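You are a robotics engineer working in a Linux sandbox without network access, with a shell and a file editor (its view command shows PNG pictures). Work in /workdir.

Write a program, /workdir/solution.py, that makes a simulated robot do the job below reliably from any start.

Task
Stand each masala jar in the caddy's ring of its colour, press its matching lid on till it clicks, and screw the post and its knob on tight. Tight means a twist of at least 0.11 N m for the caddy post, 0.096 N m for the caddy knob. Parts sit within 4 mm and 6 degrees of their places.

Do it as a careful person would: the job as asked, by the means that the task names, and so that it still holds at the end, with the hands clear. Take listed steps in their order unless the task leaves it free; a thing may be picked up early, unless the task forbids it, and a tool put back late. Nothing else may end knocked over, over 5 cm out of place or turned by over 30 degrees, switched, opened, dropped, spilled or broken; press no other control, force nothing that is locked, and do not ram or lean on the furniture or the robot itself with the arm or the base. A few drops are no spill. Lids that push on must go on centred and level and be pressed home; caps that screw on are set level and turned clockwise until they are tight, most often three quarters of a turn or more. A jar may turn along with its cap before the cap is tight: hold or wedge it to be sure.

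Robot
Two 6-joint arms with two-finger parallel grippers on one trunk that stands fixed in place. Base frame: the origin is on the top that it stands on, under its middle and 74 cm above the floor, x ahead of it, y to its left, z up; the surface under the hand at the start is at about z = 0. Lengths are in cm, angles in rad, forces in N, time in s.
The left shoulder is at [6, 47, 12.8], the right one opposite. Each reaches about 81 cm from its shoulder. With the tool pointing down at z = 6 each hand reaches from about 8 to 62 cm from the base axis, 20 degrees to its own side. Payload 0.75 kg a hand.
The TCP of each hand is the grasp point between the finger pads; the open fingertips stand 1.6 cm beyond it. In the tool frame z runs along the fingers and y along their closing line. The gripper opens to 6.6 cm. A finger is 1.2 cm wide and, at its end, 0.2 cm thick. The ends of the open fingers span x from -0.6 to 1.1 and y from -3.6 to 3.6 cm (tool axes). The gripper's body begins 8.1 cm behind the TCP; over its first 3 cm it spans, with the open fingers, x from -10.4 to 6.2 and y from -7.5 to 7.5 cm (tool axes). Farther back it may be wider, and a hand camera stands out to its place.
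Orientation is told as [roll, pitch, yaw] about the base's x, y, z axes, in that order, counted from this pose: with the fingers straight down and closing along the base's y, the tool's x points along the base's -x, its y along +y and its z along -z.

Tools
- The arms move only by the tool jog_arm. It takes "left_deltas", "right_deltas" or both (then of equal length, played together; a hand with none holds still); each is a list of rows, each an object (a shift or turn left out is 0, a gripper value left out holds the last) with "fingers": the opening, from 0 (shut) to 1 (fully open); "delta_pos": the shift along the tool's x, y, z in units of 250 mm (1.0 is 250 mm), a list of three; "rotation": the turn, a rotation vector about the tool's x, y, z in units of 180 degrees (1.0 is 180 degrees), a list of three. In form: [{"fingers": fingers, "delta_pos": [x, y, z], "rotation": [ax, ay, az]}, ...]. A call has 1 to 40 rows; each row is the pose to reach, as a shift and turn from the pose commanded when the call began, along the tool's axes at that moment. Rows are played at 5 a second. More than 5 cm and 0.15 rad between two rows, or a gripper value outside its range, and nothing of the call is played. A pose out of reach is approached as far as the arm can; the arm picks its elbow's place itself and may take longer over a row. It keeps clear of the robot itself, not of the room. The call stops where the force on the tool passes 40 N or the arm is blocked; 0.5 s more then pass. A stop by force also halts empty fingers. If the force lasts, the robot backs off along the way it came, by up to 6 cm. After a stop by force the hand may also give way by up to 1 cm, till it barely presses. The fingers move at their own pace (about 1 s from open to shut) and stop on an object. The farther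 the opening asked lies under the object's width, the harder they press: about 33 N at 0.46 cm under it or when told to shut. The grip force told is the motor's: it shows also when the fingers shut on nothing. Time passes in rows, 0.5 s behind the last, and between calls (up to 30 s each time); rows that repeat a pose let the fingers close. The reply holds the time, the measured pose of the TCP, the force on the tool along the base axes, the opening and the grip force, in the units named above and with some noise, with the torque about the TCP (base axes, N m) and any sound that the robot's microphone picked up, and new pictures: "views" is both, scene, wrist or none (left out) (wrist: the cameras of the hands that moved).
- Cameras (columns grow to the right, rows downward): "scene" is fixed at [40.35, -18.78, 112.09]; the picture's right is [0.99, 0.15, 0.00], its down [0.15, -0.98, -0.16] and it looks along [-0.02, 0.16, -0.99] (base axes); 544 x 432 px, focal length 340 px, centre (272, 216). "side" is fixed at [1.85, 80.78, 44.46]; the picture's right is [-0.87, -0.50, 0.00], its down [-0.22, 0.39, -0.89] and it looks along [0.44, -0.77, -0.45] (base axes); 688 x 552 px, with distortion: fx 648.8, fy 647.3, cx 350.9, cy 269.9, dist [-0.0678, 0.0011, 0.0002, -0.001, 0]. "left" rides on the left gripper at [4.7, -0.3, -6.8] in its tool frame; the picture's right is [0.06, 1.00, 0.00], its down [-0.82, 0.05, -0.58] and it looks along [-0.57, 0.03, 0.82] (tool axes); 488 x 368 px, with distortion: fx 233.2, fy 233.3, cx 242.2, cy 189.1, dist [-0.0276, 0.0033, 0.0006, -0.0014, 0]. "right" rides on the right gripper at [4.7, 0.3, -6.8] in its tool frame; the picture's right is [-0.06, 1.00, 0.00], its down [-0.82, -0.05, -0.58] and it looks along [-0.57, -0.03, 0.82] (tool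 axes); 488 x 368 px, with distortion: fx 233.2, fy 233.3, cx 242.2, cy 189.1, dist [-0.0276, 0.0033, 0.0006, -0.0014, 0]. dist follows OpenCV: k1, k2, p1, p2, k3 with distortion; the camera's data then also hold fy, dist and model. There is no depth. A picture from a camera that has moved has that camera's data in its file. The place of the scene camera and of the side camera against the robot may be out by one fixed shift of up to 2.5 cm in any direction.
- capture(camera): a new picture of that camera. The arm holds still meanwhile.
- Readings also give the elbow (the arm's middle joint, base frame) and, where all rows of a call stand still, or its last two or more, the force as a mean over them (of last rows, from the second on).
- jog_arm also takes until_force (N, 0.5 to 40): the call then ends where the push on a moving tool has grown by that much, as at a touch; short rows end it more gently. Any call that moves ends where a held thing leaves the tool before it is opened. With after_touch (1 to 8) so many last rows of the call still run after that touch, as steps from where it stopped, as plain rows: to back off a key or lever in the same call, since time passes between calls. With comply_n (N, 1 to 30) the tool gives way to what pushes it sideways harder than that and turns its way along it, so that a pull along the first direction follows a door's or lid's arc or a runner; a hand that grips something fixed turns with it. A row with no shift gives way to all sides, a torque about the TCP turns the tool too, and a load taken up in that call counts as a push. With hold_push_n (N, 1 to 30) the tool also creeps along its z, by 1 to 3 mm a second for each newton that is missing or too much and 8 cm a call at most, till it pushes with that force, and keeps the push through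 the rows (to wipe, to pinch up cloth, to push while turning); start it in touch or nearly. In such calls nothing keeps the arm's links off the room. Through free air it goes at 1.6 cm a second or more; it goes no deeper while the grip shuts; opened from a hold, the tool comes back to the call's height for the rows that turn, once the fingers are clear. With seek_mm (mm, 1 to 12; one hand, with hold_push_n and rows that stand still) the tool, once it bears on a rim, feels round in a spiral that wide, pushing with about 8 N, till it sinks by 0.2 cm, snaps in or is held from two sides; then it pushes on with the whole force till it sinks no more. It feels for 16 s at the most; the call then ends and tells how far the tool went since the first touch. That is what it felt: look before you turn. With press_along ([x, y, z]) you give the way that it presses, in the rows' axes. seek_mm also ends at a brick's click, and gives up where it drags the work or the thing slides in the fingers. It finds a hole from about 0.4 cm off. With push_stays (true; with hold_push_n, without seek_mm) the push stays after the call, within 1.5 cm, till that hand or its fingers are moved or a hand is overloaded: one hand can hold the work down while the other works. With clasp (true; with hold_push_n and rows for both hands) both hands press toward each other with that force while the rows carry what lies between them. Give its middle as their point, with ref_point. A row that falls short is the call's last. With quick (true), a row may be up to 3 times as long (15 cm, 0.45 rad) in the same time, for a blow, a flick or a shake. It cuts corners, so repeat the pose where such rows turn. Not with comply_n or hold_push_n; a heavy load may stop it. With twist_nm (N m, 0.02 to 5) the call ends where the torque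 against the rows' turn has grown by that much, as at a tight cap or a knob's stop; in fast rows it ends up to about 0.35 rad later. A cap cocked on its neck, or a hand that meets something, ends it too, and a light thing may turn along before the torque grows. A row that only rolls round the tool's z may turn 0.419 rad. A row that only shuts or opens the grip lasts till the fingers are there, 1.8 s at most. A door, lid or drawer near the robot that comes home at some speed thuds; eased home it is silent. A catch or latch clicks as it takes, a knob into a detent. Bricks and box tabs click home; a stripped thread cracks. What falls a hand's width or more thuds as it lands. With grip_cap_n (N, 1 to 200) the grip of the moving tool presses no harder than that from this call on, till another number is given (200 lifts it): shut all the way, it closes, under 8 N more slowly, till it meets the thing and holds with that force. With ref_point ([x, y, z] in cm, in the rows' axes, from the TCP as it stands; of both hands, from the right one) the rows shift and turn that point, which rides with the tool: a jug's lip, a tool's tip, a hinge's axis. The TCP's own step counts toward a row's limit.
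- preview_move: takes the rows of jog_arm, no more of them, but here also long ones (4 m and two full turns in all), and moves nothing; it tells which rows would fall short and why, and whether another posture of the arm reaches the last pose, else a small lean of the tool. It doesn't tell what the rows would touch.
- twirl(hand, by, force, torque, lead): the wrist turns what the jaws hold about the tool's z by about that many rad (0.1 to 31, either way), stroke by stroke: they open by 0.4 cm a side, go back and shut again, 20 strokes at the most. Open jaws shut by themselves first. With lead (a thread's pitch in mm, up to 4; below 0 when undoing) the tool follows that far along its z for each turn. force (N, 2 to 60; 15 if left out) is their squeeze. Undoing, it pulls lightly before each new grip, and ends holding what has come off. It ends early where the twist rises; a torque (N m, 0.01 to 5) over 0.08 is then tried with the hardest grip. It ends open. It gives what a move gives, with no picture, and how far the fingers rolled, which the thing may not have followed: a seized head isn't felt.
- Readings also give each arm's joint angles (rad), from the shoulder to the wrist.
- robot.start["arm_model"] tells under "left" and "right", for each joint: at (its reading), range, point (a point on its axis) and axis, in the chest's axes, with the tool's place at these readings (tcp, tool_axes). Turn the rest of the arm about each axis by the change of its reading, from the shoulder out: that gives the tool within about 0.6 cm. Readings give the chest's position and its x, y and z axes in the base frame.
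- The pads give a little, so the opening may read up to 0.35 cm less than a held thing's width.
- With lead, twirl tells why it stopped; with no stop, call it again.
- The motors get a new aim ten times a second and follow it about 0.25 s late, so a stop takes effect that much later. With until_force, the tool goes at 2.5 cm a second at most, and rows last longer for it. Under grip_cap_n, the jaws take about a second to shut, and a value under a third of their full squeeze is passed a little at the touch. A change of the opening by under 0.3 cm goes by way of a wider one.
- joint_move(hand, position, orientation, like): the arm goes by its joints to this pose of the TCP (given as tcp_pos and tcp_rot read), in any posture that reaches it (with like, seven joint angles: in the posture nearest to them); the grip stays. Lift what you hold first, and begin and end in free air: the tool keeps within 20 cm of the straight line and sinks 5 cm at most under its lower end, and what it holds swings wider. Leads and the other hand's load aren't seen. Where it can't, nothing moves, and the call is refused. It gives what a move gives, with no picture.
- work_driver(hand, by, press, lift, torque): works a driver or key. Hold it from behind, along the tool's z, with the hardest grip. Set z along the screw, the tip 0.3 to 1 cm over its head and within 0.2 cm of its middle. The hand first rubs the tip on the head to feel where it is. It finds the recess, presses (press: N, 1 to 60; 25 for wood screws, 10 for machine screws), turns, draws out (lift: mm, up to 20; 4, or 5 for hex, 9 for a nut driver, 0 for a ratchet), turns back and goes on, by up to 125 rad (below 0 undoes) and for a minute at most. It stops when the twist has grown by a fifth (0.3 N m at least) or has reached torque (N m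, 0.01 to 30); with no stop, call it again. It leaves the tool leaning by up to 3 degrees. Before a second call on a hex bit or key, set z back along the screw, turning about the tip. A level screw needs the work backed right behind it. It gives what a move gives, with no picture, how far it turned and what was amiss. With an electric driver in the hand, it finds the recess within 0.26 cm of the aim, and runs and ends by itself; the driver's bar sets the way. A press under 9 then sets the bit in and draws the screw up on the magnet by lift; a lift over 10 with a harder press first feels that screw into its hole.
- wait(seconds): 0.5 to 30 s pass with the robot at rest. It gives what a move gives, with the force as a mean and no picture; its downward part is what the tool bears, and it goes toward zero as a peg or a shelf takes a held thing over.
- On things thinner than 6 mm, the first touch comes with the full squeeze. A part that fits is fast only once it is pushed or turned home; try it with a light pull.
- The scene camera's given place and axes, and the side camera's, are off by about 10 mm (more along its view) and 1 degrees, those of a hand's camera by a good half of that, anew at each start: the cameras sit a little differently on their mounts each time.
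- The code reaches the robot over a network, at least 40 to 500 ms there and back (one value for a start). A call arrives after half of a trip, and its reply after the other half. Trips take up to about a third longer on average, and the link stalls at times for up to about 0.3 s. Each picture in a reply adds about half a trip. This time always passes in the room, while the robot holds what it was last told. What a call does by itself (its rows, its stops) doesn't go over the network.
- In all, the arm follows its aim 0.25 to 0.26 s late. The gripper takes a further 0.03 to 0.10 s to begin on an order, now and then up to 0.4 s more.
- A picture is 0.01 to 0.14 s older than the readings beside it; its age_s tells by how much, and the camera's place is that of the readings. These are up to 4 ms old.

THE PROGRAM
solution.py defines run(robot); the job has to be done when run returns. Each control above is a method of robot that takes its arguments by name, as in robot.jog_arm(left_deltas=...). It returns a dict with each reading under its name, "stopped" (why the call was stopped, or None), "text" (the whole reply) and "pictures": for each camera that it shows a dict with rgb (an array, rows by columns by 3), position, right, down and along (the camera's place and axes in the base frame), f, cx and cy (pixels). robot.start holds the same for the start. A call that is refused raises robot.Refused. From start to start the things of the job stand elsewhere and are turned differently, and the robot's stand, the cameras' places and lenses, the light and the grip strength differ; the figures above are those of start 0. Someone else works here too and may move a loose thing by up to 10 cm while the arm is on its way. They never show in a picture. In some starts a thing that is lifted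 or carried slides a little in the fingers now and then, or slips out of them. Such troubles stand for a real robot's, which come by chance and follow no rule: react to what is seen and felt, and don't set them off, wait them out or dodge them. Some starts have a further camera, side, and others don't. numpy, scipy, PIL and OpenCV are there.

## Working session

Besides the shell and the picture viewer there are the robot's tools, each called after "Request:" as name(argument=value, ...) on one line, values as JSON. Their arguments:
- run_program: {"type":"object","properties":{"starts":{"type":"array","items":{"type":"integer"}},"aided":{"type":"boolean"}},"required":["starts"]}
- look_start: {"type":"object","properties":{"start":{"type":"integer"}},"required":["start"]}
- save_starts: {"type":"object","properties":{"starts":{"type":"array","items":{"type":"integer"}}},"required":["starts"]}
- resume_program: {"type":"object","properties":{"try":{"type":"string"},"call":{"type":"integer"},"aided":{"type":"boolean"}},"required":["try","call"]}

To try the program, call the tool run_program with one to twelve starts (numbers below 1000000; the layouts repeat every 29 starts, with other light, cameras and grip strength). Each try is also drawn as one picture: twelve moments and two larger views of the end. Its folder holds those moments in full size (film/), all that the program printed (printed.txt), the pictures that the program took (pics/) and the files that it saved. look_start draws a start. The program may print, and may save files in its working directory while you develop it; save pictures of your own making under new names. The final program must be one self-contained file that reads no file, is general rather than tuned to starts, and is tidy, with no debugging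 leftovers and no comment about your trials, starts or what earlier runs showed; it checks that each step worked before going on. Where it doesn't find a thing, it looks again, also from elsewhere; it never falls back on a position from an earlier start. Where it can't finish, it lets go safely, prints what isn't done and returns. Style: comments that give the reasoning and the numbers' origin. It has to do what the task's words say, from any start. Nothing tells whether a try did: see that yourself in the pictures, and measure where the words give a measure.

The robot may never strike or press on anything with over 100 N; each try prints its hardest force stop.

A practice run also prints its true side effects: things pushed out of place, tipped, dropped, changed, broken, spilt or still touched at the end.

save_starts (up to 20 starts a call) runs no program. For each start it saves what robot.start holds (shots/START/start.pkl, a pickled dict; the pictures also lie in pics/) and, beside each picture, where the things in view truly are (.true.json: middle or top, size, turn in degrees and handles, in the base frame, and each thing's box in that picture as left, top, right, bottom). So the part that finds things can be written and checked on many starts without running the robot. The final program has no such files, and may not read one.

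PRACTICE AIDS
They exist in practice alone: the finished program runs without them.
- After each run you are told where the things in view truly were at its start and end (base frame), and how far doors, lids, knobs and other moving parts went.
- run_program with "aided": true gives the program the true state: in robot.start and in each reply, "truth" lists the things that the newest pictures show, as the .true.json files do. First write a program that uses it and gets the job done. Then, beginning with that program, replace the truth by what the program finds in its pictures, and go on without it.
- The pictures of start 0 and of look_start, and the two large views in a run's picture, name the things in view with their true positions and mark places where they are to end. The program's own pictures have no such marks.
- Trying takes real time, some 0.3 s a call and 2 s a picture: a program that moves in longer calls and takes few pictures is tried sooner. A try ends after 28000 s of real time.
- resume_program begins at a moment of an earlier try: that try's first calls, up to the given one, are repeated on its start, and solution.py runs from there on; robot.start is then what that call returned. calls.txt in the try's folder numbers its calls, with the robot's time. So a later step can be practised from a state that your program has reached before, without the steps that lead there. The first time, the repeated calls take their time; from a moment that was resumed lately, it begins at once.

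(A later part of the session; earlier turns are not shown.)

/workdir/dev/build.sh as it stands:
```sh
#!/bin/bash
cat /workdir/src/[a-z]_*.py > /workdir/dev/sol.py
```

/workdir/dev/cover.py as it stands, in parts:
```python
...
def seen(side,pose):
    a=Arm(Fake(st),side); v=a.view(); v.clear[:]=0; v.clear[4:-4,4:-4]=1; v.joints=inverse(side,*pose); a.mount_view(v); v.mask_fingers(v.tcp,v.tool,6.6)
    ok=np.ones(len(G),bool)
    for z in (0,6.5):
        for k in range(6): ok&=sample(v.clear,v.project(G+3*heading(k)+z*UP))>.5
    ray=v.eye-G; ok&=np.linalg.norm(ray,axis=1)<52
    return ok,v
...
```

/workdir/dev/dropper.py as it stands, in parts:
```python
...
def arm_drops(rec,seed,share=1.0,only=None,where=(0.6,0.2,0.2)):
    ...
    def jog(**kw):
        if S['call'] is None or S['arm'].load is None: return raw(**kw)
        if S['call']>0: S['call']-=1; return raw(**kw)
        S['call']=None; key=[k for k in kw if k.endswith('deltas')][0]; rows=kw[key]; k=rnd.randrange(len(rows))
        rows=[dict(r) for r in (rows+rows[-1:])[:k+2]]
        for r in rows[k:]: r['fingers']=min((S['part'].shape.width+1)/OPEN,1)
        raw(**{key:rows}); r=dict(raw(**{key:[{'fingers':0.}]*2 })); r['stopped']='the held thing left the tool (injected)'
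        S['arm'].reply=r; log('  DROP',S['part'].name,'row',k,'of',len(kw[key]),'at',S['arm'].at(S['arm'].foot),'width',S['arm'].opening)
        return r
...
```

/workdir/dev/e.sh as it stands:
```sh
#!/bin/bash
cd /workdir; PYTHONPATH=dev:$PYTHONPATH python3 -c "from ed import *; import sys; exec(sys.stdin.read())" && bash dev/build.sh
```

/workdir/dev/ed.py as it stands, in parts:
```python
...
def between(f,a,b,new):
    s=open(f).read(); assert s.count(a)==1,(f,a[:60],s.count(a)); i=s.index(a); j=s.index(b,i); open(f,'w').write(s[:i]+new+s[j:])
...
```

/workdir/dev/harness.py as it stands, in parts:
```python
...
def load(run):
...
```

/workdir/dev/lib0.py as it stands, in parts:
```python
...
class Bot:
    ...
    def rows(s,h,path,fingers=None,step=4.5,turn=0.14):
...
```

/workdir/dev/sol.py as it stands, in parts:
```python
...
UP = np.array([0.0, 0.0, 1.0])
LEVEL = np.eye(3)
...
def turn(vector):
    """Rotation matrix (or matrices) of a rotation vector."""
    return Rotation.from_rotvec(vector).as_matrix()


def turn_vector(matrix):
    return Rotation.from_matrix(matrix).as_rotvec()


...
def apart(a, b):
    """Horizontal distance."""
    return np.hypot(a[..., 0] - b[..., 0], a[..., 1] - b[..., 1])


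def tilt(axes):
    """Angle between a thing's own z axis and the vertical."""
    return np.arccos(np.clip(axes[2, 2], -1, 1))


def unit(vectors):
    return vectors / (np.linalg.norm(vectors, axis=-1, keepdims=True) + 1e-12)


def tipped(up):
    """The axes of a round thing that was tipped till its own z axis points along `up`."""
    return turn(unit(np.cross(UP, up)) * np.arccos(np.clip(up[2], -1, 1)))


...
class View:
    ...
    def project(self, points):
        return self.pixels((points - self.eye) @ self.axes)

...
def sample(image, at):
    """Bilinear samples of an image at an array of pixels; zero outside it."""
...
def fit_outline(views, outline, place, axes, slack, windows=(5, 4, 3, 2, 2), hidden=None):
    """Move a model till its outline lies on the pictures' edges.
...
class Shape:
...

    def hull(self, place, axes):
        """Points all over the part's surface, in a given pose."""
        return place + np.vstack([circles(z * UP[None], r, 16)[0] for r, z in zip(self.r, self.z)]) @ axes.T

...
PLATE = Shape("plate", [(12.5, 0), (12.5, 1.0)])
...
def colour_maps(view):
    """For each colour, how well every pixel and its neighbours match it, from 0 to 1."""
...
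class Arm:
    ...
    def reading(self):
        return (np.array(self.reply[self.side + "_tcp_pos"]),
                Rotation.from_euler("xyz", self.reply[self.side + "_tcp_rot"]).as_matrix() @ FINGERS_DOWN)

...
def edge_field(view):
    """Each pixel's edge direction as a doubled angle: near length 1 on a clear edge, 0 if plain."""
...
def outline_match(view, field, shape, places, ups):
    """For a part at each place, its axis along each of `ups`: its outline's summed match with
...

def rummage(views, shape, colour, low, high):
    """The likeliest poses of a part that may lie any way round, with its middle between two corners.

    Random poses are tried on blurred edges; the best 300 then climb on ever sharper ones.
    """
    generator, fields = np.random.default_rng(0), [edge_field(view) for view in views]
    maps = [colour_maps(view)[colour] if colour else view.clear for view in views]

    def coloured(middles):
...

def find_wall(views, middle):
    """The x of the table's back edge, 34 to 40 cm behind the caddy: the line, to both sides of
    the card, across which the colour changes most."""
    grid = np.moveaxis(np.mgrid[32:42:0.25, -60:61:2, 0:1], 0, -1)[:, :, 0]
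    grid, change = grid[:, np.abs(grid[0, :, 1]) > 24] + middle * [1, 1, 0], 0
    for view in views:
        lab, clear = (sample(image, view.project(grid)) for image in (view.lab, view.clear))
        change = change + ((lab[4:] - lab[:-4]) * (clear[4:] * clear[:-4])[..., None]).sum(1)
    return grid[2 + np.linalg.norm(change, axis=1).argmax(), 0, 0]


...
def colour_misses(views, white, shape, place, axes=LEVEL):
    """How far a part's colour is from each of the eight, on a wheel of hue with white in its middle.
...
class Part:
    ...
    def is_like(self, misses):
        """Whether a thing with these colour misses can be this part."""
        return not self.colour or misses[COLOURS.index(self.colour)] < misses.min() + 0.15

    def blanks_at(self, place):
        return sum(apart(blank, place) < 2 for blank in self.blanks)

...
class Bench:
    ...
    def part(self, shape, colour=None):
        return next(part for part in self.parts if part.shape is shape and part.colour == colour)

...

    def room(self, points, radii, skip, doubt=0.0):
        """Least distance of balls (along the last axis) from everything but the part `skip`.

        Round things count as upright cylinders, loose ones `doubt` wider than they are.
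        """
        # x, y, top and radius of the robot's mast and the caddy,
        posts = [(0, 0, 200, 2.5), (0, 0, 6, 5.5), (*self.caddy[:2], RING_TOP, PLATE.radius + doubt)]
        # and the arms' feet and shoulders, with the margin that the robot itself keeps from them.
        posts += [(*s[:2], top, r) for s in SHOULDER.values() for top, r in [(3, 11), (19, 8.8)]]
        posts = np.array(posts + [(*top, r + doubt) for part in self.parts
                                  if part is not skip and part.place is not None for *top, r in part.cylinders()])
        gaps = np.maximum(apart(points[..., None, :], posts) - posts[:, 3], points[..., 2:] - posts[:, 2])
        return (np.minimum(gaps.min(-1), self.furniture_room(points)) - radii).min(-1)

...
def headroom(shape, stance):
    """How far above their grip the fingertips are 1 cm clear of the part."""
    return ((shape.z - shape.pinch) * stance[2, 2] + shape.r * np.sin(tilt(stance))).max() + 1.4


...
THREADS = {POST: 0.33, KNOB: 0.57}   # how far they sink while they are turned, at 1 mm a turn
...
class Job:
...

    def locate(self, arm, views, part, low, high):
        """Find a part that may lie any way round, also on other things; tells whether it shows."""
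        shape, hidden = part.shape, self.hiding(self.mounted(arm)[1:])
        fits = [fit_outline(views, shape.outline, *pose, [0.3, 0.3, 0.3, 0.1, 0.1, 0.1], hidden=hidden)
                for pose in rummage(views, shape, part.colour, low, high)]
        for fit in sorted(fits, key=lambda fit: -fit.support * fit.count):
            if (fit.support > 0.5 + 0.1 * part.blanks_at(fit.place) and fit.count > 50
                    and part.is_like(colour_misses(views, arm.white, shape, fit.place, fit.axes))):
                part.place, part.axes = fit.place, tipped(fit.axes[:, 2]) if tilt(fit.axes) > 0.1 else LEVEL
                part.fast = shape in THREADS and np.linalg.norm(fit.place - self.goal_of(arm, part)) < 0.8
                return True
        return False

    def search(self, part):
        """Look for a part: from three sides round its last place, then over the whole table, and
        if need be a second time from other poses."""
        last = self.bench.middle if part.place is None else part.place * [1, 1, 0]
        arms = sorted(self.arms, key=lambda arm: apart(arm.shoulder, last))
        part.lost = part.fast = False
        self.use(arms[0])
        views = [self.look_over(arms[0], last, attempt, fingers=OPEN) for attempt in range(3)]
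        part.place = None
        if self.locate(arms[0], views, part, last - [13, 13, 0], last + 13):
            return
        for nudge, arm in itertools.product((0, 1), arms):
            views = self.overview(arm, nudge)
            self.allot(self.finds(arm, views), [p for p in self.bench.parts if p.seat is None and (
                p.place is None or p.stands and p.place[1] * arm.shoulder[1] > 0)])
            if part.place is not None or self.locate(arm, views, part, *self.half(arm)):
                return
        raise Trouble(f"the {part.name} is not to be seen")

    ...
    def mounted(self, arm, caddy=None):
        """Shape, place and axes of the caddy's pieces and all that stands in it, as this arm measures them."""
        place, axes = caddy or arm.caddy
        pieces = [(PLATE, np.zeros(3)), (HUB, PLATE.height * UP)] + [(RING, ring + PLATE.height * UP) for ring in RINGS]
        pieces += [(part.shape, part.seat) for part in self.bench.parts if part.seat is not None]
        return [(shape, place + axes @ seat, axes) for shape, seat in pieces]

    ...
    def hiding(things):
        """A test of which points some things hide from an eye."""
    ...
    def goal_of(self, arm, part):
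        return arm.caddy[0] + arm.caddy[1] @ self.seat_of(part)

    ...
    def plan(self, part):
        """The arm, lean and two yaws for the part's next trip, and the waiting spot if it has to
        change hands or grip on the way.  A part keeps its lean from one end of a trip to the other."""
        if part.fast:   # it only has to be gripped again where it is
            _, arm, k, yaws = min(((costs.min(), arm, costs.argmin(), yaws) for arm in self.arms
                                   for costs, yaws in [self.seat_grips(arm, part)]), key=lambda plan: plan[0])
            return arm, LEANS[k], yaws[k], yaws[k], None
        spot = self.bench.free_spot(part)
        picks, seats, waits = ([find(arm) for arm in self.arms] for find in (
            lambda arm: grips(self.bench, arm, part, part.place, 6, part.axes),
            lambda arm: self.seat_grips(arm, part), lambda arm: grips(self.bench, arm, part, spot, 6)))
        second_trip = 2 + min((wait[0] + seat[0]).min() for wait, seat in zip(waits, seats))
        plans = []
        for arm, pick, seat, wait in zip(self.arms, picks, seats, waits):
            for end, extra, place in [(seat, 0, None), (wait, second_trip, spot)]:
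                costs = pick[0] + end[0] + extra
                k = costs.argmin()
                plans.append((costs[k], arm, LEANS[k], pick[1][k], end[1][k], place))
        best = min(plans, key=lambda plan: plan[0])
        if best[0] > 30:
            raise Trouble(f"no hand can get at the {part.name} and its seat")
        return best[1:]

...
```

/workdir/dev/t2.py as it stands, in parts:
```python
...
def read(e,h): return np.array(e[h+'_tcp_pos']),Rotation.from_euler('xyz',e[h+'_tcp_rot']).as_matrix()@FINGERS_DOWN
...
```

```bash
cd /workdir && dev/e.sh <<'EOF'
sub(C,'''    def hull(self, place, axes):''','''    def extent(self, cos):
        """Heights over its foot's middle of its lowest and highest point, at tilts with these cosines."""
        along, across = np.multiply.outer(cos, self.z), np.multiply.outer(np.sqrt(np.abs(1 - cos ** 2)), self.r)
        return (along - across).min(-1), (along + across).max(-1)

    def hull(self, place, axes):''')
sub(F,'''    return ((shape.z - shape.pinch) * stance[2, 2] + shape.r * np.sin(tilt(stance))).max() + 1.4
''','''    return shape.extent(stance[2, 2])[1] - shape.pinch * stance[2, 2] + 1.4
''')
sub(F,'''    def room(self, points''','''    def sunk(self, shape, places, ups):
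        """How deep a part at these places, with its axis along `ups`, would reach into the table
        or the caddy's plate."""
        floor = PLATE.height * (apart(places, self.caddy) < PLATE.radius - 1)
        return floor - places[..., 2] - shape.extent(ups[..., 2])[0]

    def room(self, points''')
between(E,'def rummage','def find_wall','''def rummage(views, shape, colour, low, high, sunk):
    """The likeliest poses of a part that may lie any way round, with its middle between two corners.

    Random poses are tried on blurred edges; the best 300 then climb on ever sharper ones.
    sunk(shape, places, ups) rules out those that reach into the table.
    """
    generator, fields = np.random.default_rng(0), [edge_field(view) for view in views]
    maps = [np.dstack([colour_maps(view)[colour] if colour else view.clear, view.clear]) for view in views]

    def coloured(middles):
        own, clear = sum(sample(layers, view.project(middles)) for view, layers in zip(views, maps)).T
        return own / (clear + 0.5)

    def scores(middles, ups, blur):
        places = middles - shape.height / 2 * ups
        match, share = np.sum([outline_match(view, cv2.GaussianBlur(field, (0, 0), blur), shape, places, ups)
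                               for view, field in zip(views, fields)], 0)
        return match / (share + 1) * (0.5 + coloured(middles)) * (sunk(shape, places, ups) < 0.6)

    middles = generator.uniform(low, high, (int(40 * np.prod(high - low)), 3))
    likeliest = np.argsort(-coloured(middles) * generator.uniform(0.3, 1, len(middles)))
    middles = middles[likeliest[:40000 if colour else 200000]]
    ups = unit(generator.normal(size=middles.shape) + UP)
    best = np.argsort(-scores(middles, ups, 3))[:300]
    for jitter in 0.5 * 0.75 ** np.arange(8):
        noise = generator.normal(size=(2, 30, len(best), 3)) * jitter * (np.arange(30) > 0)[:, None, None]
        middles = (middles[best] + noise[0]).reshape(-1, 3)
        ups = unit(ups[best] + noise[1] / max(shape.radius, shape.height / 2)).reshape(-1, 3)
        merit = scores(middles, ups, 0.5 + 4 * jitter).reshape(30, -1)
        best = (merit.argmax(0) * len(best) + np.arange(len(best)))[np.argsort(-merit.max(0))]
    kept = []
    for middle, up in zip(middles[best], ups[best]):
        if all(np.linalg.norm(middle - other[0]) + 2 * np.linalg.norm(up - other[1]) > 1.5 for other in kept):
            kept.append((middle, up))
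    return [(middle - shape.height / 2 * up, tipped(up)) for middle, up in kept[:12]]


''')
between(G,'    def locate(','    def search(','''    def locate(self, arm, views, part, low, high):
        """Find a part that may lie any way round, also on other things; tells whether it shows."""
        shape, hidden = part.shape, self.hiding(self.mounted(arm)[1:])
        guesses = rummage(views, shape, part.colour, low, high, self.bench.sunk) + [(self.goal_of(arm, part), LEVEL)]
        fits = [fit_outline(views, shape.outline, *guess, [0.3, 0.3, 0.3, 0.1, 0.1, 0.1], hidden=hidden)
                for guess in guesses]
        # Upside down it has much the same outline, so upright is preferred.
        for fit in sorted(fits, key=lambda fit: -fit.support * fit.count * (1 + 0.1 * fit.axes[2, 2])):
            if (fit.support > 0.55 + 0.1 * part.blanks_at(fit.place) and fit.count > 25 * shape.radius + 6 * shape.height
                    and self.bench.sunk(shape, fit.place, fit.axes[:, 2]) < 0.6
                    and part.is_like(colour_misses(views, arm.white, shape, fit.place, fit.axes))):
                part.place, part.axes = fit.place, tipped(fit.axes[:, 2]) if tilt(fit.axes) > 0.1 else LEVEL
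                part.fast = shape in THREADS and np.linalg.norm(fit.place - self.goal_of(arm, part)) < 0.8
                return True
        return False

''')
sub(G,'''        if best[0] > 30:
''','''        if best[0] > 30:
            part.lost = True   # perhaps it was seen wrongly
''')
EOF
python3 - <<'EOF'
s=open('/workdir/dev/dropper.py').read()
s=s.replace("""        raw(**{key:rows}); r=dict(raw(**{key:[{'fingers':0.}]*2 })); r['stopped']""","""        arm=S['arm']; p0,a0=arm.aim; p,a=p0+a0@np.array(rows[-1]['delta_pos'])*25,a0@turn(np.array(rows[-1]['rotation'])*np.pi)
        arm.reply=r=dict(raw(**{key:rows})); p1,a1=arm.reading()
        r2=raw(**{key:[{'fingers':0.,'delta_pos':(a.T@(p1-p)/25).tolist(),'rotation':(turn_vector(a.T@a1)/np.pi).tolist()}]*2}) if arm.opening>S['part'].shape.width+.3 else r
        r[arm.side+'_width']=0.0; r['stopped']""")
s=s.replace("""raw(**{key:[{'fingers':0.,'delta_pos':(a.T@(p1-p)/25).tolist(),'rotation':(turn_vector(a.T@a1)/np.pi).tolist()}]*2}) if arm.opening>S['part'].shape.width+.3 else r""","""raw(**{key:[{'delta_pos':(a.T@(p1-p)/25).tolist(),'rotation':(turn_vector(a.T@a1)/np.pi).tolist()}]*2})""")
s=s.replace("r[arm.side+'_width']=0.0; r['stopped']","arm.reply=r2; r[arm.side+'_width']=0.0; S['w']=arm.opening; r['stopped']")
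open('/workdir/dev/dropper.py','w').write(s)
EOF
cat > dev/t40.py <<'EOF'
# replay the look-around of every logged search
from harness import *
from sol import *
import watch,re,glob
from dv import draw
for run in sys.argv[1:]:
    L={e['n']:{k:e[k] for k in e if k!='text'} for e in load(run) if e['tag']=='search'}
    lines=open('/workdir/runs/%s/detail.txt'%run).read().split('\n'); seen=set()
    for i,l in enumerate(lines):
        m=re.match(r'\s+\[(\d+)\] locate (.*) (True|False)',l)
        if not m: continue
        n,name=int(m[1]),m[2]
        t=max(j for j in range(i) if re.match(r'\[\d+ t=.*\] trip',lines[j])); tn=int(re.match(r'\[(\d+)',lines[t])[1])
        if name in seen or n-tn>6: continue
        seen.add(name)
        job=pickle.load(open('/workdir/runs/%s/state_%d.pkl'%(run,tn),'rb')); part=next(p for p in job.bench.parts if p.name==name)
        if part.place is None: continue
        arm=next(a for a in job.arms if a.side in L[n]['pictures']); vs=[]
        for k in (n-2,n-1,n): arm.reply=L[k]; vs.append(arm.view())
        last=part.place*[1,1,0]; t0=time.time(); r=job.locate(arm,vs,part,last-[13,13,0],last+13)
        mid=part.place+part.axes[:,2]*part.shape.height/2
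        print(run[-3:],n,name,r,mid.round(1),'%.0f'%np.degrees(tilt(part.axes)),'%.1fs'%(time.time()-t0),'|',lines[i+1].strip(),flush=True)
    del L
EOF
cd dev && python3 t40.py 040_start118 040_start119
```

```text
118 47 red jar True [45.9  0.3  4.5] 0 2.7s | middle [46.896 -0.539  5.014] tilt 149 true [46.0, -0.1, 4.4] tilt 0
118 64 blue jar True [48.2 -6.7  4.5] 37 2.5s | middle [48.997 -5.172  1.681] tilt 34 true [46.1, -0.1, 4.4] tilt 0
118 96 white jar True [39.8  2.3  4.4] 12 2.6s | middle [39.367  3.293  4.918] tilt 9 true [39.6, 2.6, 4.4] tilt 0
118 130 pink jar True [32.9  0.7  4.8] 8 2.5s | middle [32.904  0.73   4.806] tilt 8 true [33.1, 0.1, 4.4] tilt 0
118 166 yellow jar True [19.2 -9.9  2.7] 88 2.4s | middle [19.204 -9.895  2.702] tilt 88 true [19.2, -9.9, 2.7] tilt 88
118 213 green jar False [39.5 44.2 12. ] 0 2.7s | middle [26.212 54.771 13.635] tilt 43 true [21.0, 66.1, 2.7] tilt 88
118 282 orange jar True [ 40.3 -31.6   3.6] 0 2.6s | middle [ 40.314 -31.63    3.566] tilt 0 true [39.9, -32.0, 3.6] tilt 0
118 353 white lid True [39.4  2.8  8.9] 0 3.0s | middle [39.427  2.846  8.907] tilt 0 true [39.6, 2.5, 8.6] tilt 0
118 396 pink lid True [32.4 28.   2.4] 9 2.5s | middle [32.102 27.741 -0.041] tilt 171 true [32.7, 27.6, 2.2] tilt 5
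118 412 yellow lid True [ 51.  -15.4   3.4] 28 2.5s | middle [ 51.016 -15.387   3.413] tilt 28 true [51.4, -17.1, 1.4] tilt 151
118 439 purple lid True [36.4 -5.1  4.5] 29 2.4s | middle [35.343 -5.629  2.368] tilt 151 true [35.5, -6.0, 2.6] tilt 150
118 454 orange lid True [31.3 16.   3.8] 65 2.6s | middle [31.278 16.04   3.738] tilt 65 true [31.6, 15.7, 3.9] tilt 63
118 721 knob False [33.7 -4.3 18.6] 0 3.8s | middle [27.892 -5.293  1.17 ] tilt 42
119 46 blue jar False [49.7  4.  13. ] 0 2.4s | middle [49.743  3.239  1.672] tilt 35 true [39.7, 6.7, 5.1] tilt 27
119 82 yellow jar True [41.2 24.2  2.9] 88 2.4s | middle [41.236 24.24   2.876] tilt 88 true [40.8, 24.0, 3.1] tilt 88
119 223 orange jar True [ 47.7 -26.5   3.5] 0 2.4s | middle [ 47.739 -26.547   3.532] tilt 0 true [46.9, -27.0, 3.6] tilt 0
119 262 green jar True [31.1  3.8  4.5] 0 2.4s | middle [31.13   3.779  4.52 ] tilt 0 true [30.6, 3.4, 4.4] tilt 0
119 297 white jar True [39.9 14.4  4.9] 55 2.8s | middle [51.284  3.859  8.831] tilt 34 true [46.1, 9.8, 4.4] tilt 0
119 370 pink jar False [42.2 -6.8 15.5] 0 2.6s | middle [33.428  8.013  6.17 ] tilt 37 true [30.6, 3.4, 4.4] tilt 0
119 520 yellow lid True [41.5 -4.6  9.2] 0 2.4s | middle [41.529 -4.643  9.169] tilt 0 true [40.9, -5.0, 9.1] tilt 0
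119 567 red lid True [44.2 21.3  1.4] 141 2.3s | middle [44.175 21.325  1.415] tilt 141 true [46.2, -2.9, 8.6] tilt 0
119 583 purple lid True [34.2  0.9  9.1] 0 2.5s | middle [34.152  0.924  9.145] tilt 0 true [33.6, 0.7, 9.1] tilt 0
119 613 orange lid True [38.3  2.   3.3] 10 2.3s | middle [38.605  2.351  0.991] tilt 164 true [37.6, 1.7, 3.4] tilt 13
119 630 green lid False [28.8  3.8 17.7] 0 2.4s | middle [31.349  3.221  4.969] tilt 152 true [36.1, 0.8, 5.0] tilt 92
119 644 white lid True [44.7 15.4  2. ] 125 2.6s | middle [44.663 15.365  2.024] tilt 125 true [44.2, 15.1, 2.1] tilt 123
119 658 post True [23.9 41.4  6.1] 0 6.0s | middle [23.874 41.404  6.134] tilt 0
```

```bash
cd /workdir && rm -f /tmp/m.png && python3 -c "
import cv2,numpy as np
cv2.imwrite('/tmp/m.png',np.vstack([cv2.imread('runs/040_start%s_loc.jpg'%x) for x in ('118/ov/064','119/ov/046','119/ov/370')]))"
```

```text
(no output)
```

View /tmp/m.png

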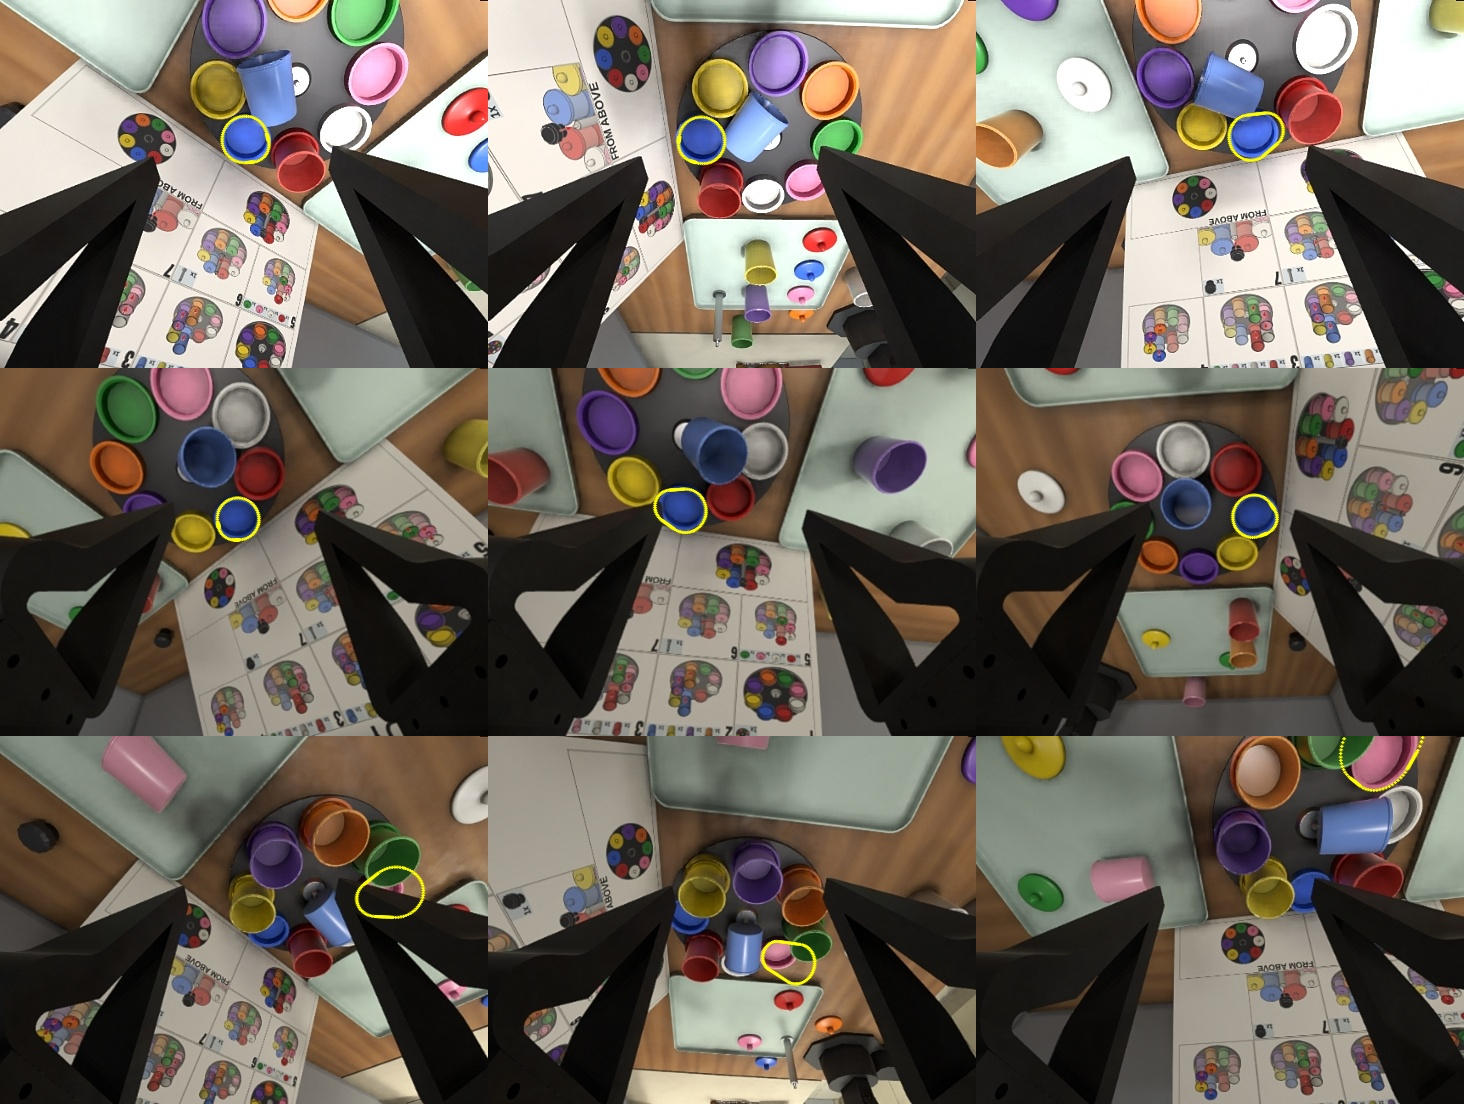

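```bash
cd /workdir && dev/e.sh <<'EOF'
sub(C,'''def colour_maps(view):
    """For each colour, how well every pixel and its neighbours match it, from 0 to 1."""
''','''def colour_maps(view, vivid=1.0):
    """For each colour, how well every pixel and its neighbours match it, from 0 to 1.

    With vivid at 1 the rings stand out from the wood; the jars are paler than that.
    """
''')
sub(C,'''(saturation - (0.24 if own_saturation < 0.6 else 0.51)) / 0.16''','''(saturation - vivid * (0.24 if own_saturation < 0.6 else 0.51)) / 0.16''')
sub(E,'colour_maps(view)[colour] if colour','colour_maps(view, 0.5)[colour] if colour')
sub(E,'''    likeliest = np.argsort(-coloured(middles) * generator.uniform(0.3, 1, len(middles)))
    middles = middles[likeliest[:40000 if colour else 200000]]
''','''    middles = middles[np.argsort(-coloured(middles) * generator.uniform(0.3, 1, len(middles)))[:150000]]
''')
EOF
cd dev && python3 t40.py 040_start118 040_start119 | cut -c1-130
```

```text
118 47 red jar True [45.9  0.3  4.5] 0 3.8s | middle [46.896 -0.539  5.014] tilt 149 true [46.0, -0.1, 4.4] tilt 0
118 64 blue jar True [42.  -8.3  3.8] 88 3.8s | middle [48.997 -5.172  1.681] tilt 34 true [46.1, -0.1, 4.4] tilt 0
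118 96 white jar True [39.4  3.3  5. ] 9 3.4s | middle [39.367  3.293  4.918] tilt 9 true [39.6, 2.6, 4.4] tilt 0
118 130 pink jar True [32.9  0.7  4.8] 8 3.6s | middle [32.904  0.73   4.806] tilt 8 true [33.1, 0.1, 4.4] tilt 0
118 166 yellow jar True [19.2 -9.9  2.7] 88 3.8s | middle [19.204 -9.895  2.702] tilt 88 true [19.2, -9.9, 2.7] tilt 88
118 213 green jar False [39.5 44.2 12. ] 0 3.8s | middle [26.212 54.771 13.635] tilt 43 true [21.0, 66.1, 2.7] tilt 88
118 282 orange jar True [ 40.3 -31.6   3.6] 0 3.6s | middle [ 40.314 -31.63    3.566] tilt 0 true [39.9, -32.0, 3.6] tilt 0
118 353 white lid True [39.4  2.8  8.9] 0 3.9s | middle [39.427  2.846  8.907] tilt 0 true [39.6, 2.5, 8.6] tilt 0
118 396 pink lid True [32.4 27.9  2.4] 9 3.5s | middle [32.102 27.741 -0.041] tilt 171 true [32.7, 27.6, 2.2] tilt 5
118 412 yellow lid True [ 45.4 -12.6   7.3] 28 3.5s | middle [ 51.016 -15.387   3.413] tilt 28 true [51.4, -17.1, 1.4] tilt 151
118 439 purple lid True [36.4 -5.1  4.5] 29 3.8s | middle [35.343 -5.629  2.368] tilt 151 true [35.5, -6.0, 2.6] tilt 150
118 454 orange lid True [31.3 16.   3.9] 65 3.8s | middle [31.278 16.04   3.738] tilt 65 true [31.6, 15.7, 3.9] tilt 63
118 721 knob True [28.1 -5.5  1.8] 38 3.7s | middle [27.892 -5.293  1.17 ] tilt 42
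119 46 blue jar True [40.3  6.9  5. ] 27 4.0s | middle [49.743  3.239  1.672] tilt 35 true [39.7, 6.7, 5.1] tilt 27
119 82 yellow jar True [41.2 24.2  2.9] 88 3.7s | middle [41.236 24.24   2.876] tilt 88 true [40.8, 24.0, 3.1] tilt 88
119 223 orange jar True [ 47.7 -26.5   3.5] 0 3.5s | middle [ 47.739 -26.547   3.532] tilt 0 true [46.9, -27.0, 3.6] tilt 0
119 262 green jar True [31.1  3.8  4.5] 0 3.6s | middle [31.13   3.779  4.52 ] tilt 0 true [30.6, 3.4, 4.4] tilt 0
119 297 white jar True [39.9 14.4  4.9] 55 4.2s | middle [51.284  3.859  8.831] tilt 34 true [46.1, 9.8, 4.4] tilt 0
119 370 pink jar False [42.2 -6.8 15.5] 0 3.8s | middle [33.428  8.013  6.17 ] tilt 37 true [30.6, 3.4, 4.4] tilt 0
119 520 yellow lid True [41.5 -4.6  6.7] 180 3.5s | middle [41.529 -4.643  9.169] tilt 0 true [40.9, -5.0, 9.1] tilt 0
119 567 red lid True [44.2 21.3  1.4] 141 3.7s | middle [44.175 21.325  1.415] tilt 141 true [46.2, -2.9, 8.6] tilt 0
119 583 purple lid True [34.2  0.9  9.1] 0 4.0s | middle [34.152  0.924  9.145] tilt 0 true [33.6, 0.7, 9.1] tilt 0
119 613 orange lid True [38.   1.9  3.4] 17 3.8s | middle [38.605  2.351  0.991] tilt 164 true [37.6, 1.7, 3.4] tilt 13
119 630 green lid True [30.7  4.3  7.3] 30 3.7s | middle [31.349  3.221  4.969] tilt 152 true [36.1, 0.8, 5.0] tilt 92
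119 644 white lid True [44.7 15.4  2. ] 125 3.7s | middle [44.663 15.365  2.024] tilt 125 true [44.2, 15.1, 2.1] tilt 123
119 658 post True [23.9 41.4  6.1] 0 5.6s | middle [23.874 41.404  6.134] tilt 0
```

```bash
cd /workdir && dev/e.sh <<'EOF'
sub(E,'''        return match / (share + 1) * (0.5 + coloured(middles)) * (sunk(shape, places, ups) < 0.6)
''','''        return match / (share + 1) * (0.5 + coloured(middles)) * (sunk(shape, places, ups) < 0.6) * (ups[:, 2] > -0.5)
''')
sub(E,'''    """The likeliest poses of a part that may lie any way round, with its middle between two corners.

    Random poses are tried on blurred edges; the best 300 then climb on ever sharper ones.
    sunk(shape, places, ups) rules out those that reach into the table.
''','''    """The likeliest poses of a part that may lie askew or on its side, its middle between two corners.

    Random poses are tried on blurred edges; the best 300 then climb on ever sharper ones.  Left
    out are those `sunk` into the table, and those upside down, which the hand could not right.
''')
sub(E,'''    ups = unit(generator.normal(size=middles.shape) + UP)
''','''    ups = unit(generator.normal(size=middles.shape) + 1.3 * UP)
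''')
sub(G,'''        # Upside down it has much the same outline, so upright is preferred.
        for fit in sorted(fits, key=lambda fit: -fit.support * fit.count * (1 + 0.1 * fit.axes[2, 2])):
''','''        for fit in sorted(fits, key=lambda fit: -fit.support * fit.count * 0.8 ** part.blanks_at(fit.place)):
''')
sub(G,'"""Find a part that may lie any way round, also on other things; tells whether it shows."""','"""Find a part that may have fallen, also onto other things; tells whether it shows."""')
EOF
cd dev && python3 t40.py 040_start118 040_start119 | cut -c1-130 | grep lid; grep -n -B8 -A3 "TROUBLE in bring_over the caddy did not" ../runs/039_start114/detail.txt | cut -c1-150
```

```text
118 353 white lid True [39.4  2.8  8.9] 0 3.8s | middle [39.427  2.846  8.907] tilt 0 true [39.6, 2.5, 8.6] tilt 0
118 396 pink lid True [32.3 28.   2.4] 9 3.4s | middle [32.102 27.741 -0.041] tilt 171 true [32.7, 27.6, 2.2] tilt 5
118 412 yellow lid True [ 51.  -15.4   3.4] 29 3.5s | middle [ 51.016 -15.387   3.413] tilt 28 true [51.4, -17.1, 1.4] tilt 151
118 439 purple lid True [36.4 -5.1  4.5] 29 3.4s | middle [35.343 -5.629  2.368] tilt 151 true [35.5, -6.0, 2.6] tilt 150
118 454 orange lid True [31.3 16.   3.9] 66 3.8s | middle [31.278 16.04   3.738] tilt 65 true [31.6, 15.7, 3.9] tilt 63
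119 520 yellow lid True [41.5 -4.6  9.2] 0 3.5s | middle [41.529 -4.643  9.169] tilt 0 true [40.9, -5.0, 9.1] tilt 0
119 567 red lid True [45.2 22.5  3.3] 39 3.7s | middle [44.175 21.325  1.415] tilt 141 true [46.2, -2.9, 8.6] tilt 0
119 583 purple lid True [34.2  0.9  9.1] 0 3.9s | middle [34.152  0.924  9.145] tilt 0 true [33.6, 0.7, 9.1] tilt 0
119 613 orange lid True [38.   1.9  3.3] 18 3.8s | middle [38.605  2.351  0.991] tilt 164 true [37.6, 1.7, 3.4] tilt 13
119 630 green lid True [30.3  4.9  3.8] 39 3.8s | middle [31.349  3.221  4.969] tilt 152 true [36.1, 0.8, 5.0] tilt 92
119 644 white lid True [44.7 15.4  2. ] 125 3.4s | middle [44.663 15.365  2.024] tilt 125 true [44.2, 15.1, 2.1] tilt 123
271-  [196] fit fit_caddy: d [-0.348  0.224 -0.013] turn [ 0.     0.    -0.587] sup 0.14 n 36 sd [0.163 0.071 0.287]
272-  [196] fit fit_caddy: d [ 0.322  0.268 -0.126] turn [-0.    -0.     0.576] sup 0.16 n 43 sd [0.18  0.069 0.318]
273-  [196] fit fit_caddy: d [-0.238 -0.154 -0.453] turn [ 0.    -0.     2.672] sup 0.14 n 36 sd [0.145 0.083 0.273]
274-  [196] fit fit_caddy: d [ 0.045  0.062 -0.064] turn [0.    0.    0.808] sup 0.13 n 33 sd [0.165 0.101 0.275]
275-  [196] fit fit_caddy: d [-0.489 -0.235  0.062] turn [-0.    -0.    -0.859] sup 0.11 n 28 sd [0.255 0.14  0.481]
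276-  [196] fit fit_caddy: d [-0.516 -0.236  0.583] turn [-0.    -0.    -0.592] sup 0.10 n 26 sd [0.234 0.159 0.334]
277-[196 t=369.0] find_caddy left
278-  [197] fit fit_caddy: d [ 0.027 -0.079  0.139] turn [ 0.    -0.     0.095] sup 0.78 n 245 sd [0.049 0.049 0.14 ]
279:  TROUBLE in bring_over the caddy did not show where it was
280-  TROUBLE in trip the caddy did not show where it was
281-[197 t=372.6] recover
282-[199 t=374.6] put_down left  
```

```bash
cd /workdir && sed -n 262,271p runs/039_start114/detail.txt | cut -c1-150; grep -n -B22 "TROUBLE in stand_jar\|TROUBLE in press_lid" runs/039_start117/detail.txt | cut -c1-140; rm -f /tmp/m.png; python3 -c "
import cv2; cv2.imwrite('/tmp/m.png',cv2.imread('runs/039_start114/ov/196.jpg'))"
```

```text
  [192] steer r 0.07 t 0.02 z 0.02 ang 0.013 F [1.4, -0.3, 3.3]
  [192] fit pick: d [-0.048  0.07   0.086] turn [ 0. -0. -0.] sup 0.82 n 83 sd [0.048 0.051 0.094]
  [193] steer r 0.05 t -0.08 z 0.03 ang 0.013 F [0.7, 0.4, 2.7]
  [194] steer r 0.07 t -0.09 z -0.05 ang 0.014 F [0.5, -0.6, 1.0]
  width 1.39 grip 33.1
[195 t=364.0] bring_over left 
  [196] load: d [ 0.023 -0.017 -0.   ] turn [-0.005  0.127  0.   ] foot [ 1.014 -0.017  2.926] at [43.574 -2.594 12.001]
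  [196] fit fit_caddy: d [0.131 0.019 0.057] turn [ 0.    -0.     0.027] sup 0.63 n 118 sd [0.072 0.091 0.094]
  [196] fit fit_caddy: d [ 0.183  0.258 -0.237] turn [ 0.     0.    -0.187] sup 0.13 n 35 sd [0.135 0.077 0.295]
  [196] fit fit_caddy: d [-0.348  0.224 -0.013] turn [ 0.     0.    -0.587] sup 0.14 n 36 sd [0.163 0.071 0.287]
17-  [39] load: d [ 0.007  0.013 -0.004] turn [-0.006  0.069  0.   ] foot [ 1.235 -0.012  5.984] at [42.691 -2.198  2.644]
18-  [39] fit fit_caddy: d [ 0.44  -0.058 -0.018] turn [-0.    -0.     0.256] sup 0.28 n 64 sd [0.066 0.096 0.127]
19-  [40] steer r 0.12 t -0.03 z 0.24 ang 0.003 F [8.4, 9.0, 0.3]
20-  [41] steer r 0.11 t -0.02 z 0.00 ang 0.005 F [7.4, 8.2, 0.3]
21-  [42] steer r -0.06 t 0.01 z 0.10 ang 0.003 F [8.2, 9.5, 0.9]
22-[42 t=117.0] stand_jar right  
23-  [43] steer r -0.00 t 0.05 z 0.42 ang 0.006 F [5.7, 6.2, 1.8]
24-  [44] steer r 0.21 t 0.07 z 0.28 ang 0.019 F [7.5, 8.3, 3.2]
25-  [45] steer r 0.21 t 0.07 z 0.51 ang 0.019 F [2.4, 2.0, 2.1]
26-  [46] steer r -0.18 t 0.07 z 0.29 ang 0.006 F [-0.9, 0.3, 0.5]
27-  [47] steer r -0.13 t 0.07 z -0.08 ang 0.006 F [-2.8, -2.5, 0.6]
28-  [48] steer r -0.07 t 0.08 z 0.37 ang 0.006 F [-3.6, -3.6, 4.1]
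29-  [49] steer r 0.26 t -0.01 z 0.41 ang 0.009 F [-3.1, -3.9, 7.0]
30-  [50] steer r 0.28 t 0.14 z -0.98 ang 0.011 F [1.5, 2.7, 4.5]
31-  [51] steer r 0.23 t 0.14 z 0.51 ang 0.018 F [6.1, 9.0, 9.2]
32-  [52] steer r -0.35 t 0.04 z -0.84 ang 0.013 F [-3.6, -2.3, 0.2]
33-  [53] steer r -0.18 t 0.02 z 0.44 ang 0.012 F [-5.5, -5.1, 4.9]
34-  [54] steer r 0.09 t -0.04 z 0.40 ang 0.009 F [-4.3, -4.2, 8.1]
35-  [55] steer r 0.27 t -0.22 z -1.05 ang 0.008 F [2.6, 4.0, 5.3]
36-  [56] steer r 0.23 t -0.20 z 0.51 ang 0.009 F [6.0, 8.0, 9.1]
37-  [57] steer r 0.14 t 0.01 z -0.98 ang 0.009 F [8.8, 9.1, 4.5]
38-  [58] steer r 0.01 t 0.00 z 0.56 ang 0.007 F [7.4, 9.9, 8.4]
39:  TROUBLE in stand_jar the blue jar rests on its ring's rim
--
531-  [365] steer r 0.06 t 0.01 z -0.01 ang 0.009 F [-0.2, -0.8, 3.0]
532-  width 1.38 grip 22.9
533-[366 t=677.0] bring_over left 
534-  [367] load: d [ 0.044  0.005 -0.033] turn [ 0.184 -1.501 -0.   ] foot [0.755 0.005 2.981] at [ 21.343 -11.989  12.295]
535-  [367] fit fit_caddy: d [ 0.099 -0.011  0.158] turn [-0.     0.    -1.192] sup 0.48 n 128 sd [0.107 0.052 0.164]
536-  [367] fit bring_over: d [-0.02   0.032  0.015] turn [-0. -0. -0.] sup 0.83 n 63 sd [0.14  0.056 0.174]
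537-  [369] steer r -0.08 t 0.04 z -0.25 ang 0.008 F [4.3, -11.3, 1.5]
538-  [369] load: d [-0.     0.015 -0.011] turn [-0.003  0.073  0.   ] foot [0.755 0.019 2.97 ] at [27.36  -8.322  8.613]
539-  [369] fit fit_caddy: d [-0.095 -0.055 -0.131] turn [-0.    -0.     1.184] sup 0.67 n 193 sd [0.056 0.035 0.096]
540-  [370] steer r -0.12 t 0.06 z 0.56 ang 0.002 F [2.5, -6.2, 1.1]
541-  [371] steer r -0.01 t 0.01 z 0.17 ang 0.005 F [-2.0, 5.4, -2.2]
542-[371 t=688.0] press_lid left  
543-  [372] steer r 0.13 t -0.02 z 0.48 ang 0.010 F [1.5, -5.7, 0.8]
544-  [373] steer r 0.21 t -0.06 z 0.26 ang 0.017 F [2.1, -7.4, 7.6]
545-  [374] steer r 0.19 t -0.07 z 0.48 ang 0.022 F [3.6, -7.9, 8.9]
546-  [375] steer r 0.06 t 0.00 z 0.52 ang 0.015 F [-0.3, 0.5, 6.1]
547-  [376] steer r 0.08 t -0.02 z 0.47 ang 0.014 F [-2.8, 5.7, 8.9]
548-  [377] steer r 0.20 t -0.06 z 0.46 ang 0.019 F [1.6, -3.5, 17.0]
549-  [378] steer r 0.20 t -0.05 z 0.48 ang 0.020 F [-3.0, 4.4, 15.7]
550-  [379] steer r 0.18 t -0.04 z 0.48 ang 0.015 F [-1.6, 4.9, 17.2]
551-  [380] steer r 0.17 t -0.04 z 0.49 ang 0.015 F [0.7, -2.4, 23.4]
552-  [381] steer r 0.17 t -0.05 z 0.47 ang 0.015 F [2.4, -5.0, 27.6]
553:  TROUBLE in press_lid the orange lid did not click
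```

View /tmp/m.png

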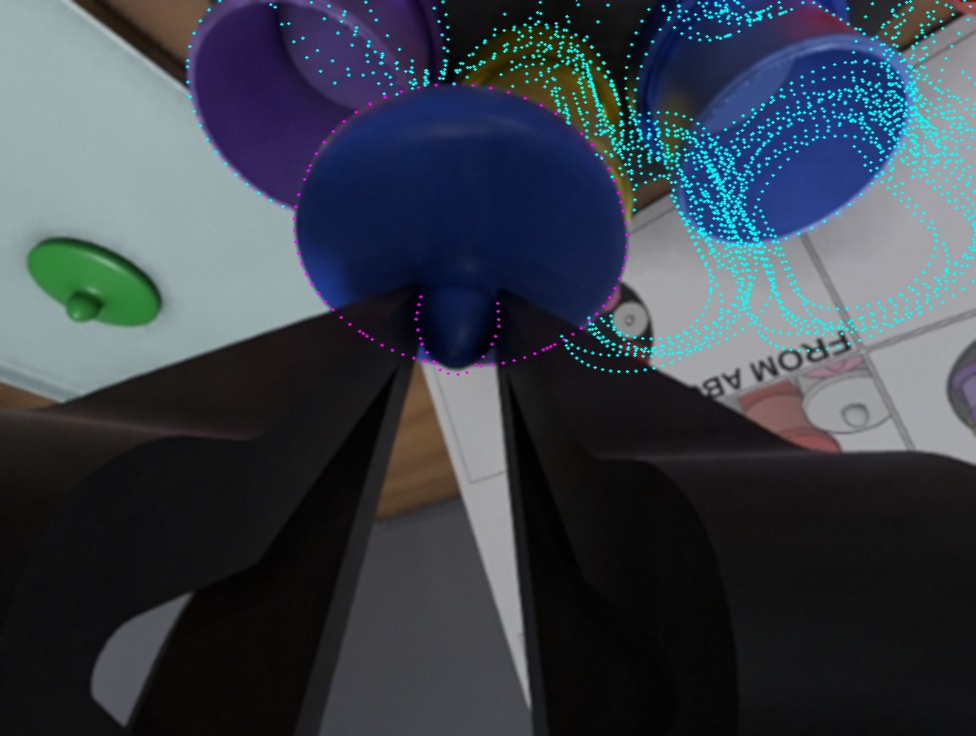

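```bash
cd /workdir; ls; ls runs | tail -20; wc -l src/*.py; cat dev/driver.py; cat dev/e.sh
```

```text
dev
pics
runs
shots
solution.py
src
src_v1
start0
tmp
032_start0
033_start107
033_start108
034_start108
035_start108
036_start103
036_start108
036_start109
036_start110
037_start103
038_start111
038_start112
038_start113
038_start121
039_start114
039_start115
039_start116
039_start117
040_start118
040_start119
  111 src/a_head.py
  177 src/b_view.py
  145 src/c_shape.py
  279 src/d_arm.py
  133 src/e_find.py
  186 src/f_bench.py
  731 src/g_job.py
 1762 total
import sys; sys.path.insert(0,'/workdir/dev')
from watch import *
def run(robot):
    rec=Rec(robot); install(rec); sol.run(rec)
#!/bin/bash
cd /workdir; PYTHONPATH=dev:$PYTHONPATH python3 -c "from ed import *; import sys; exec(sys.stdin.read())" && bash dev/build.sh
```

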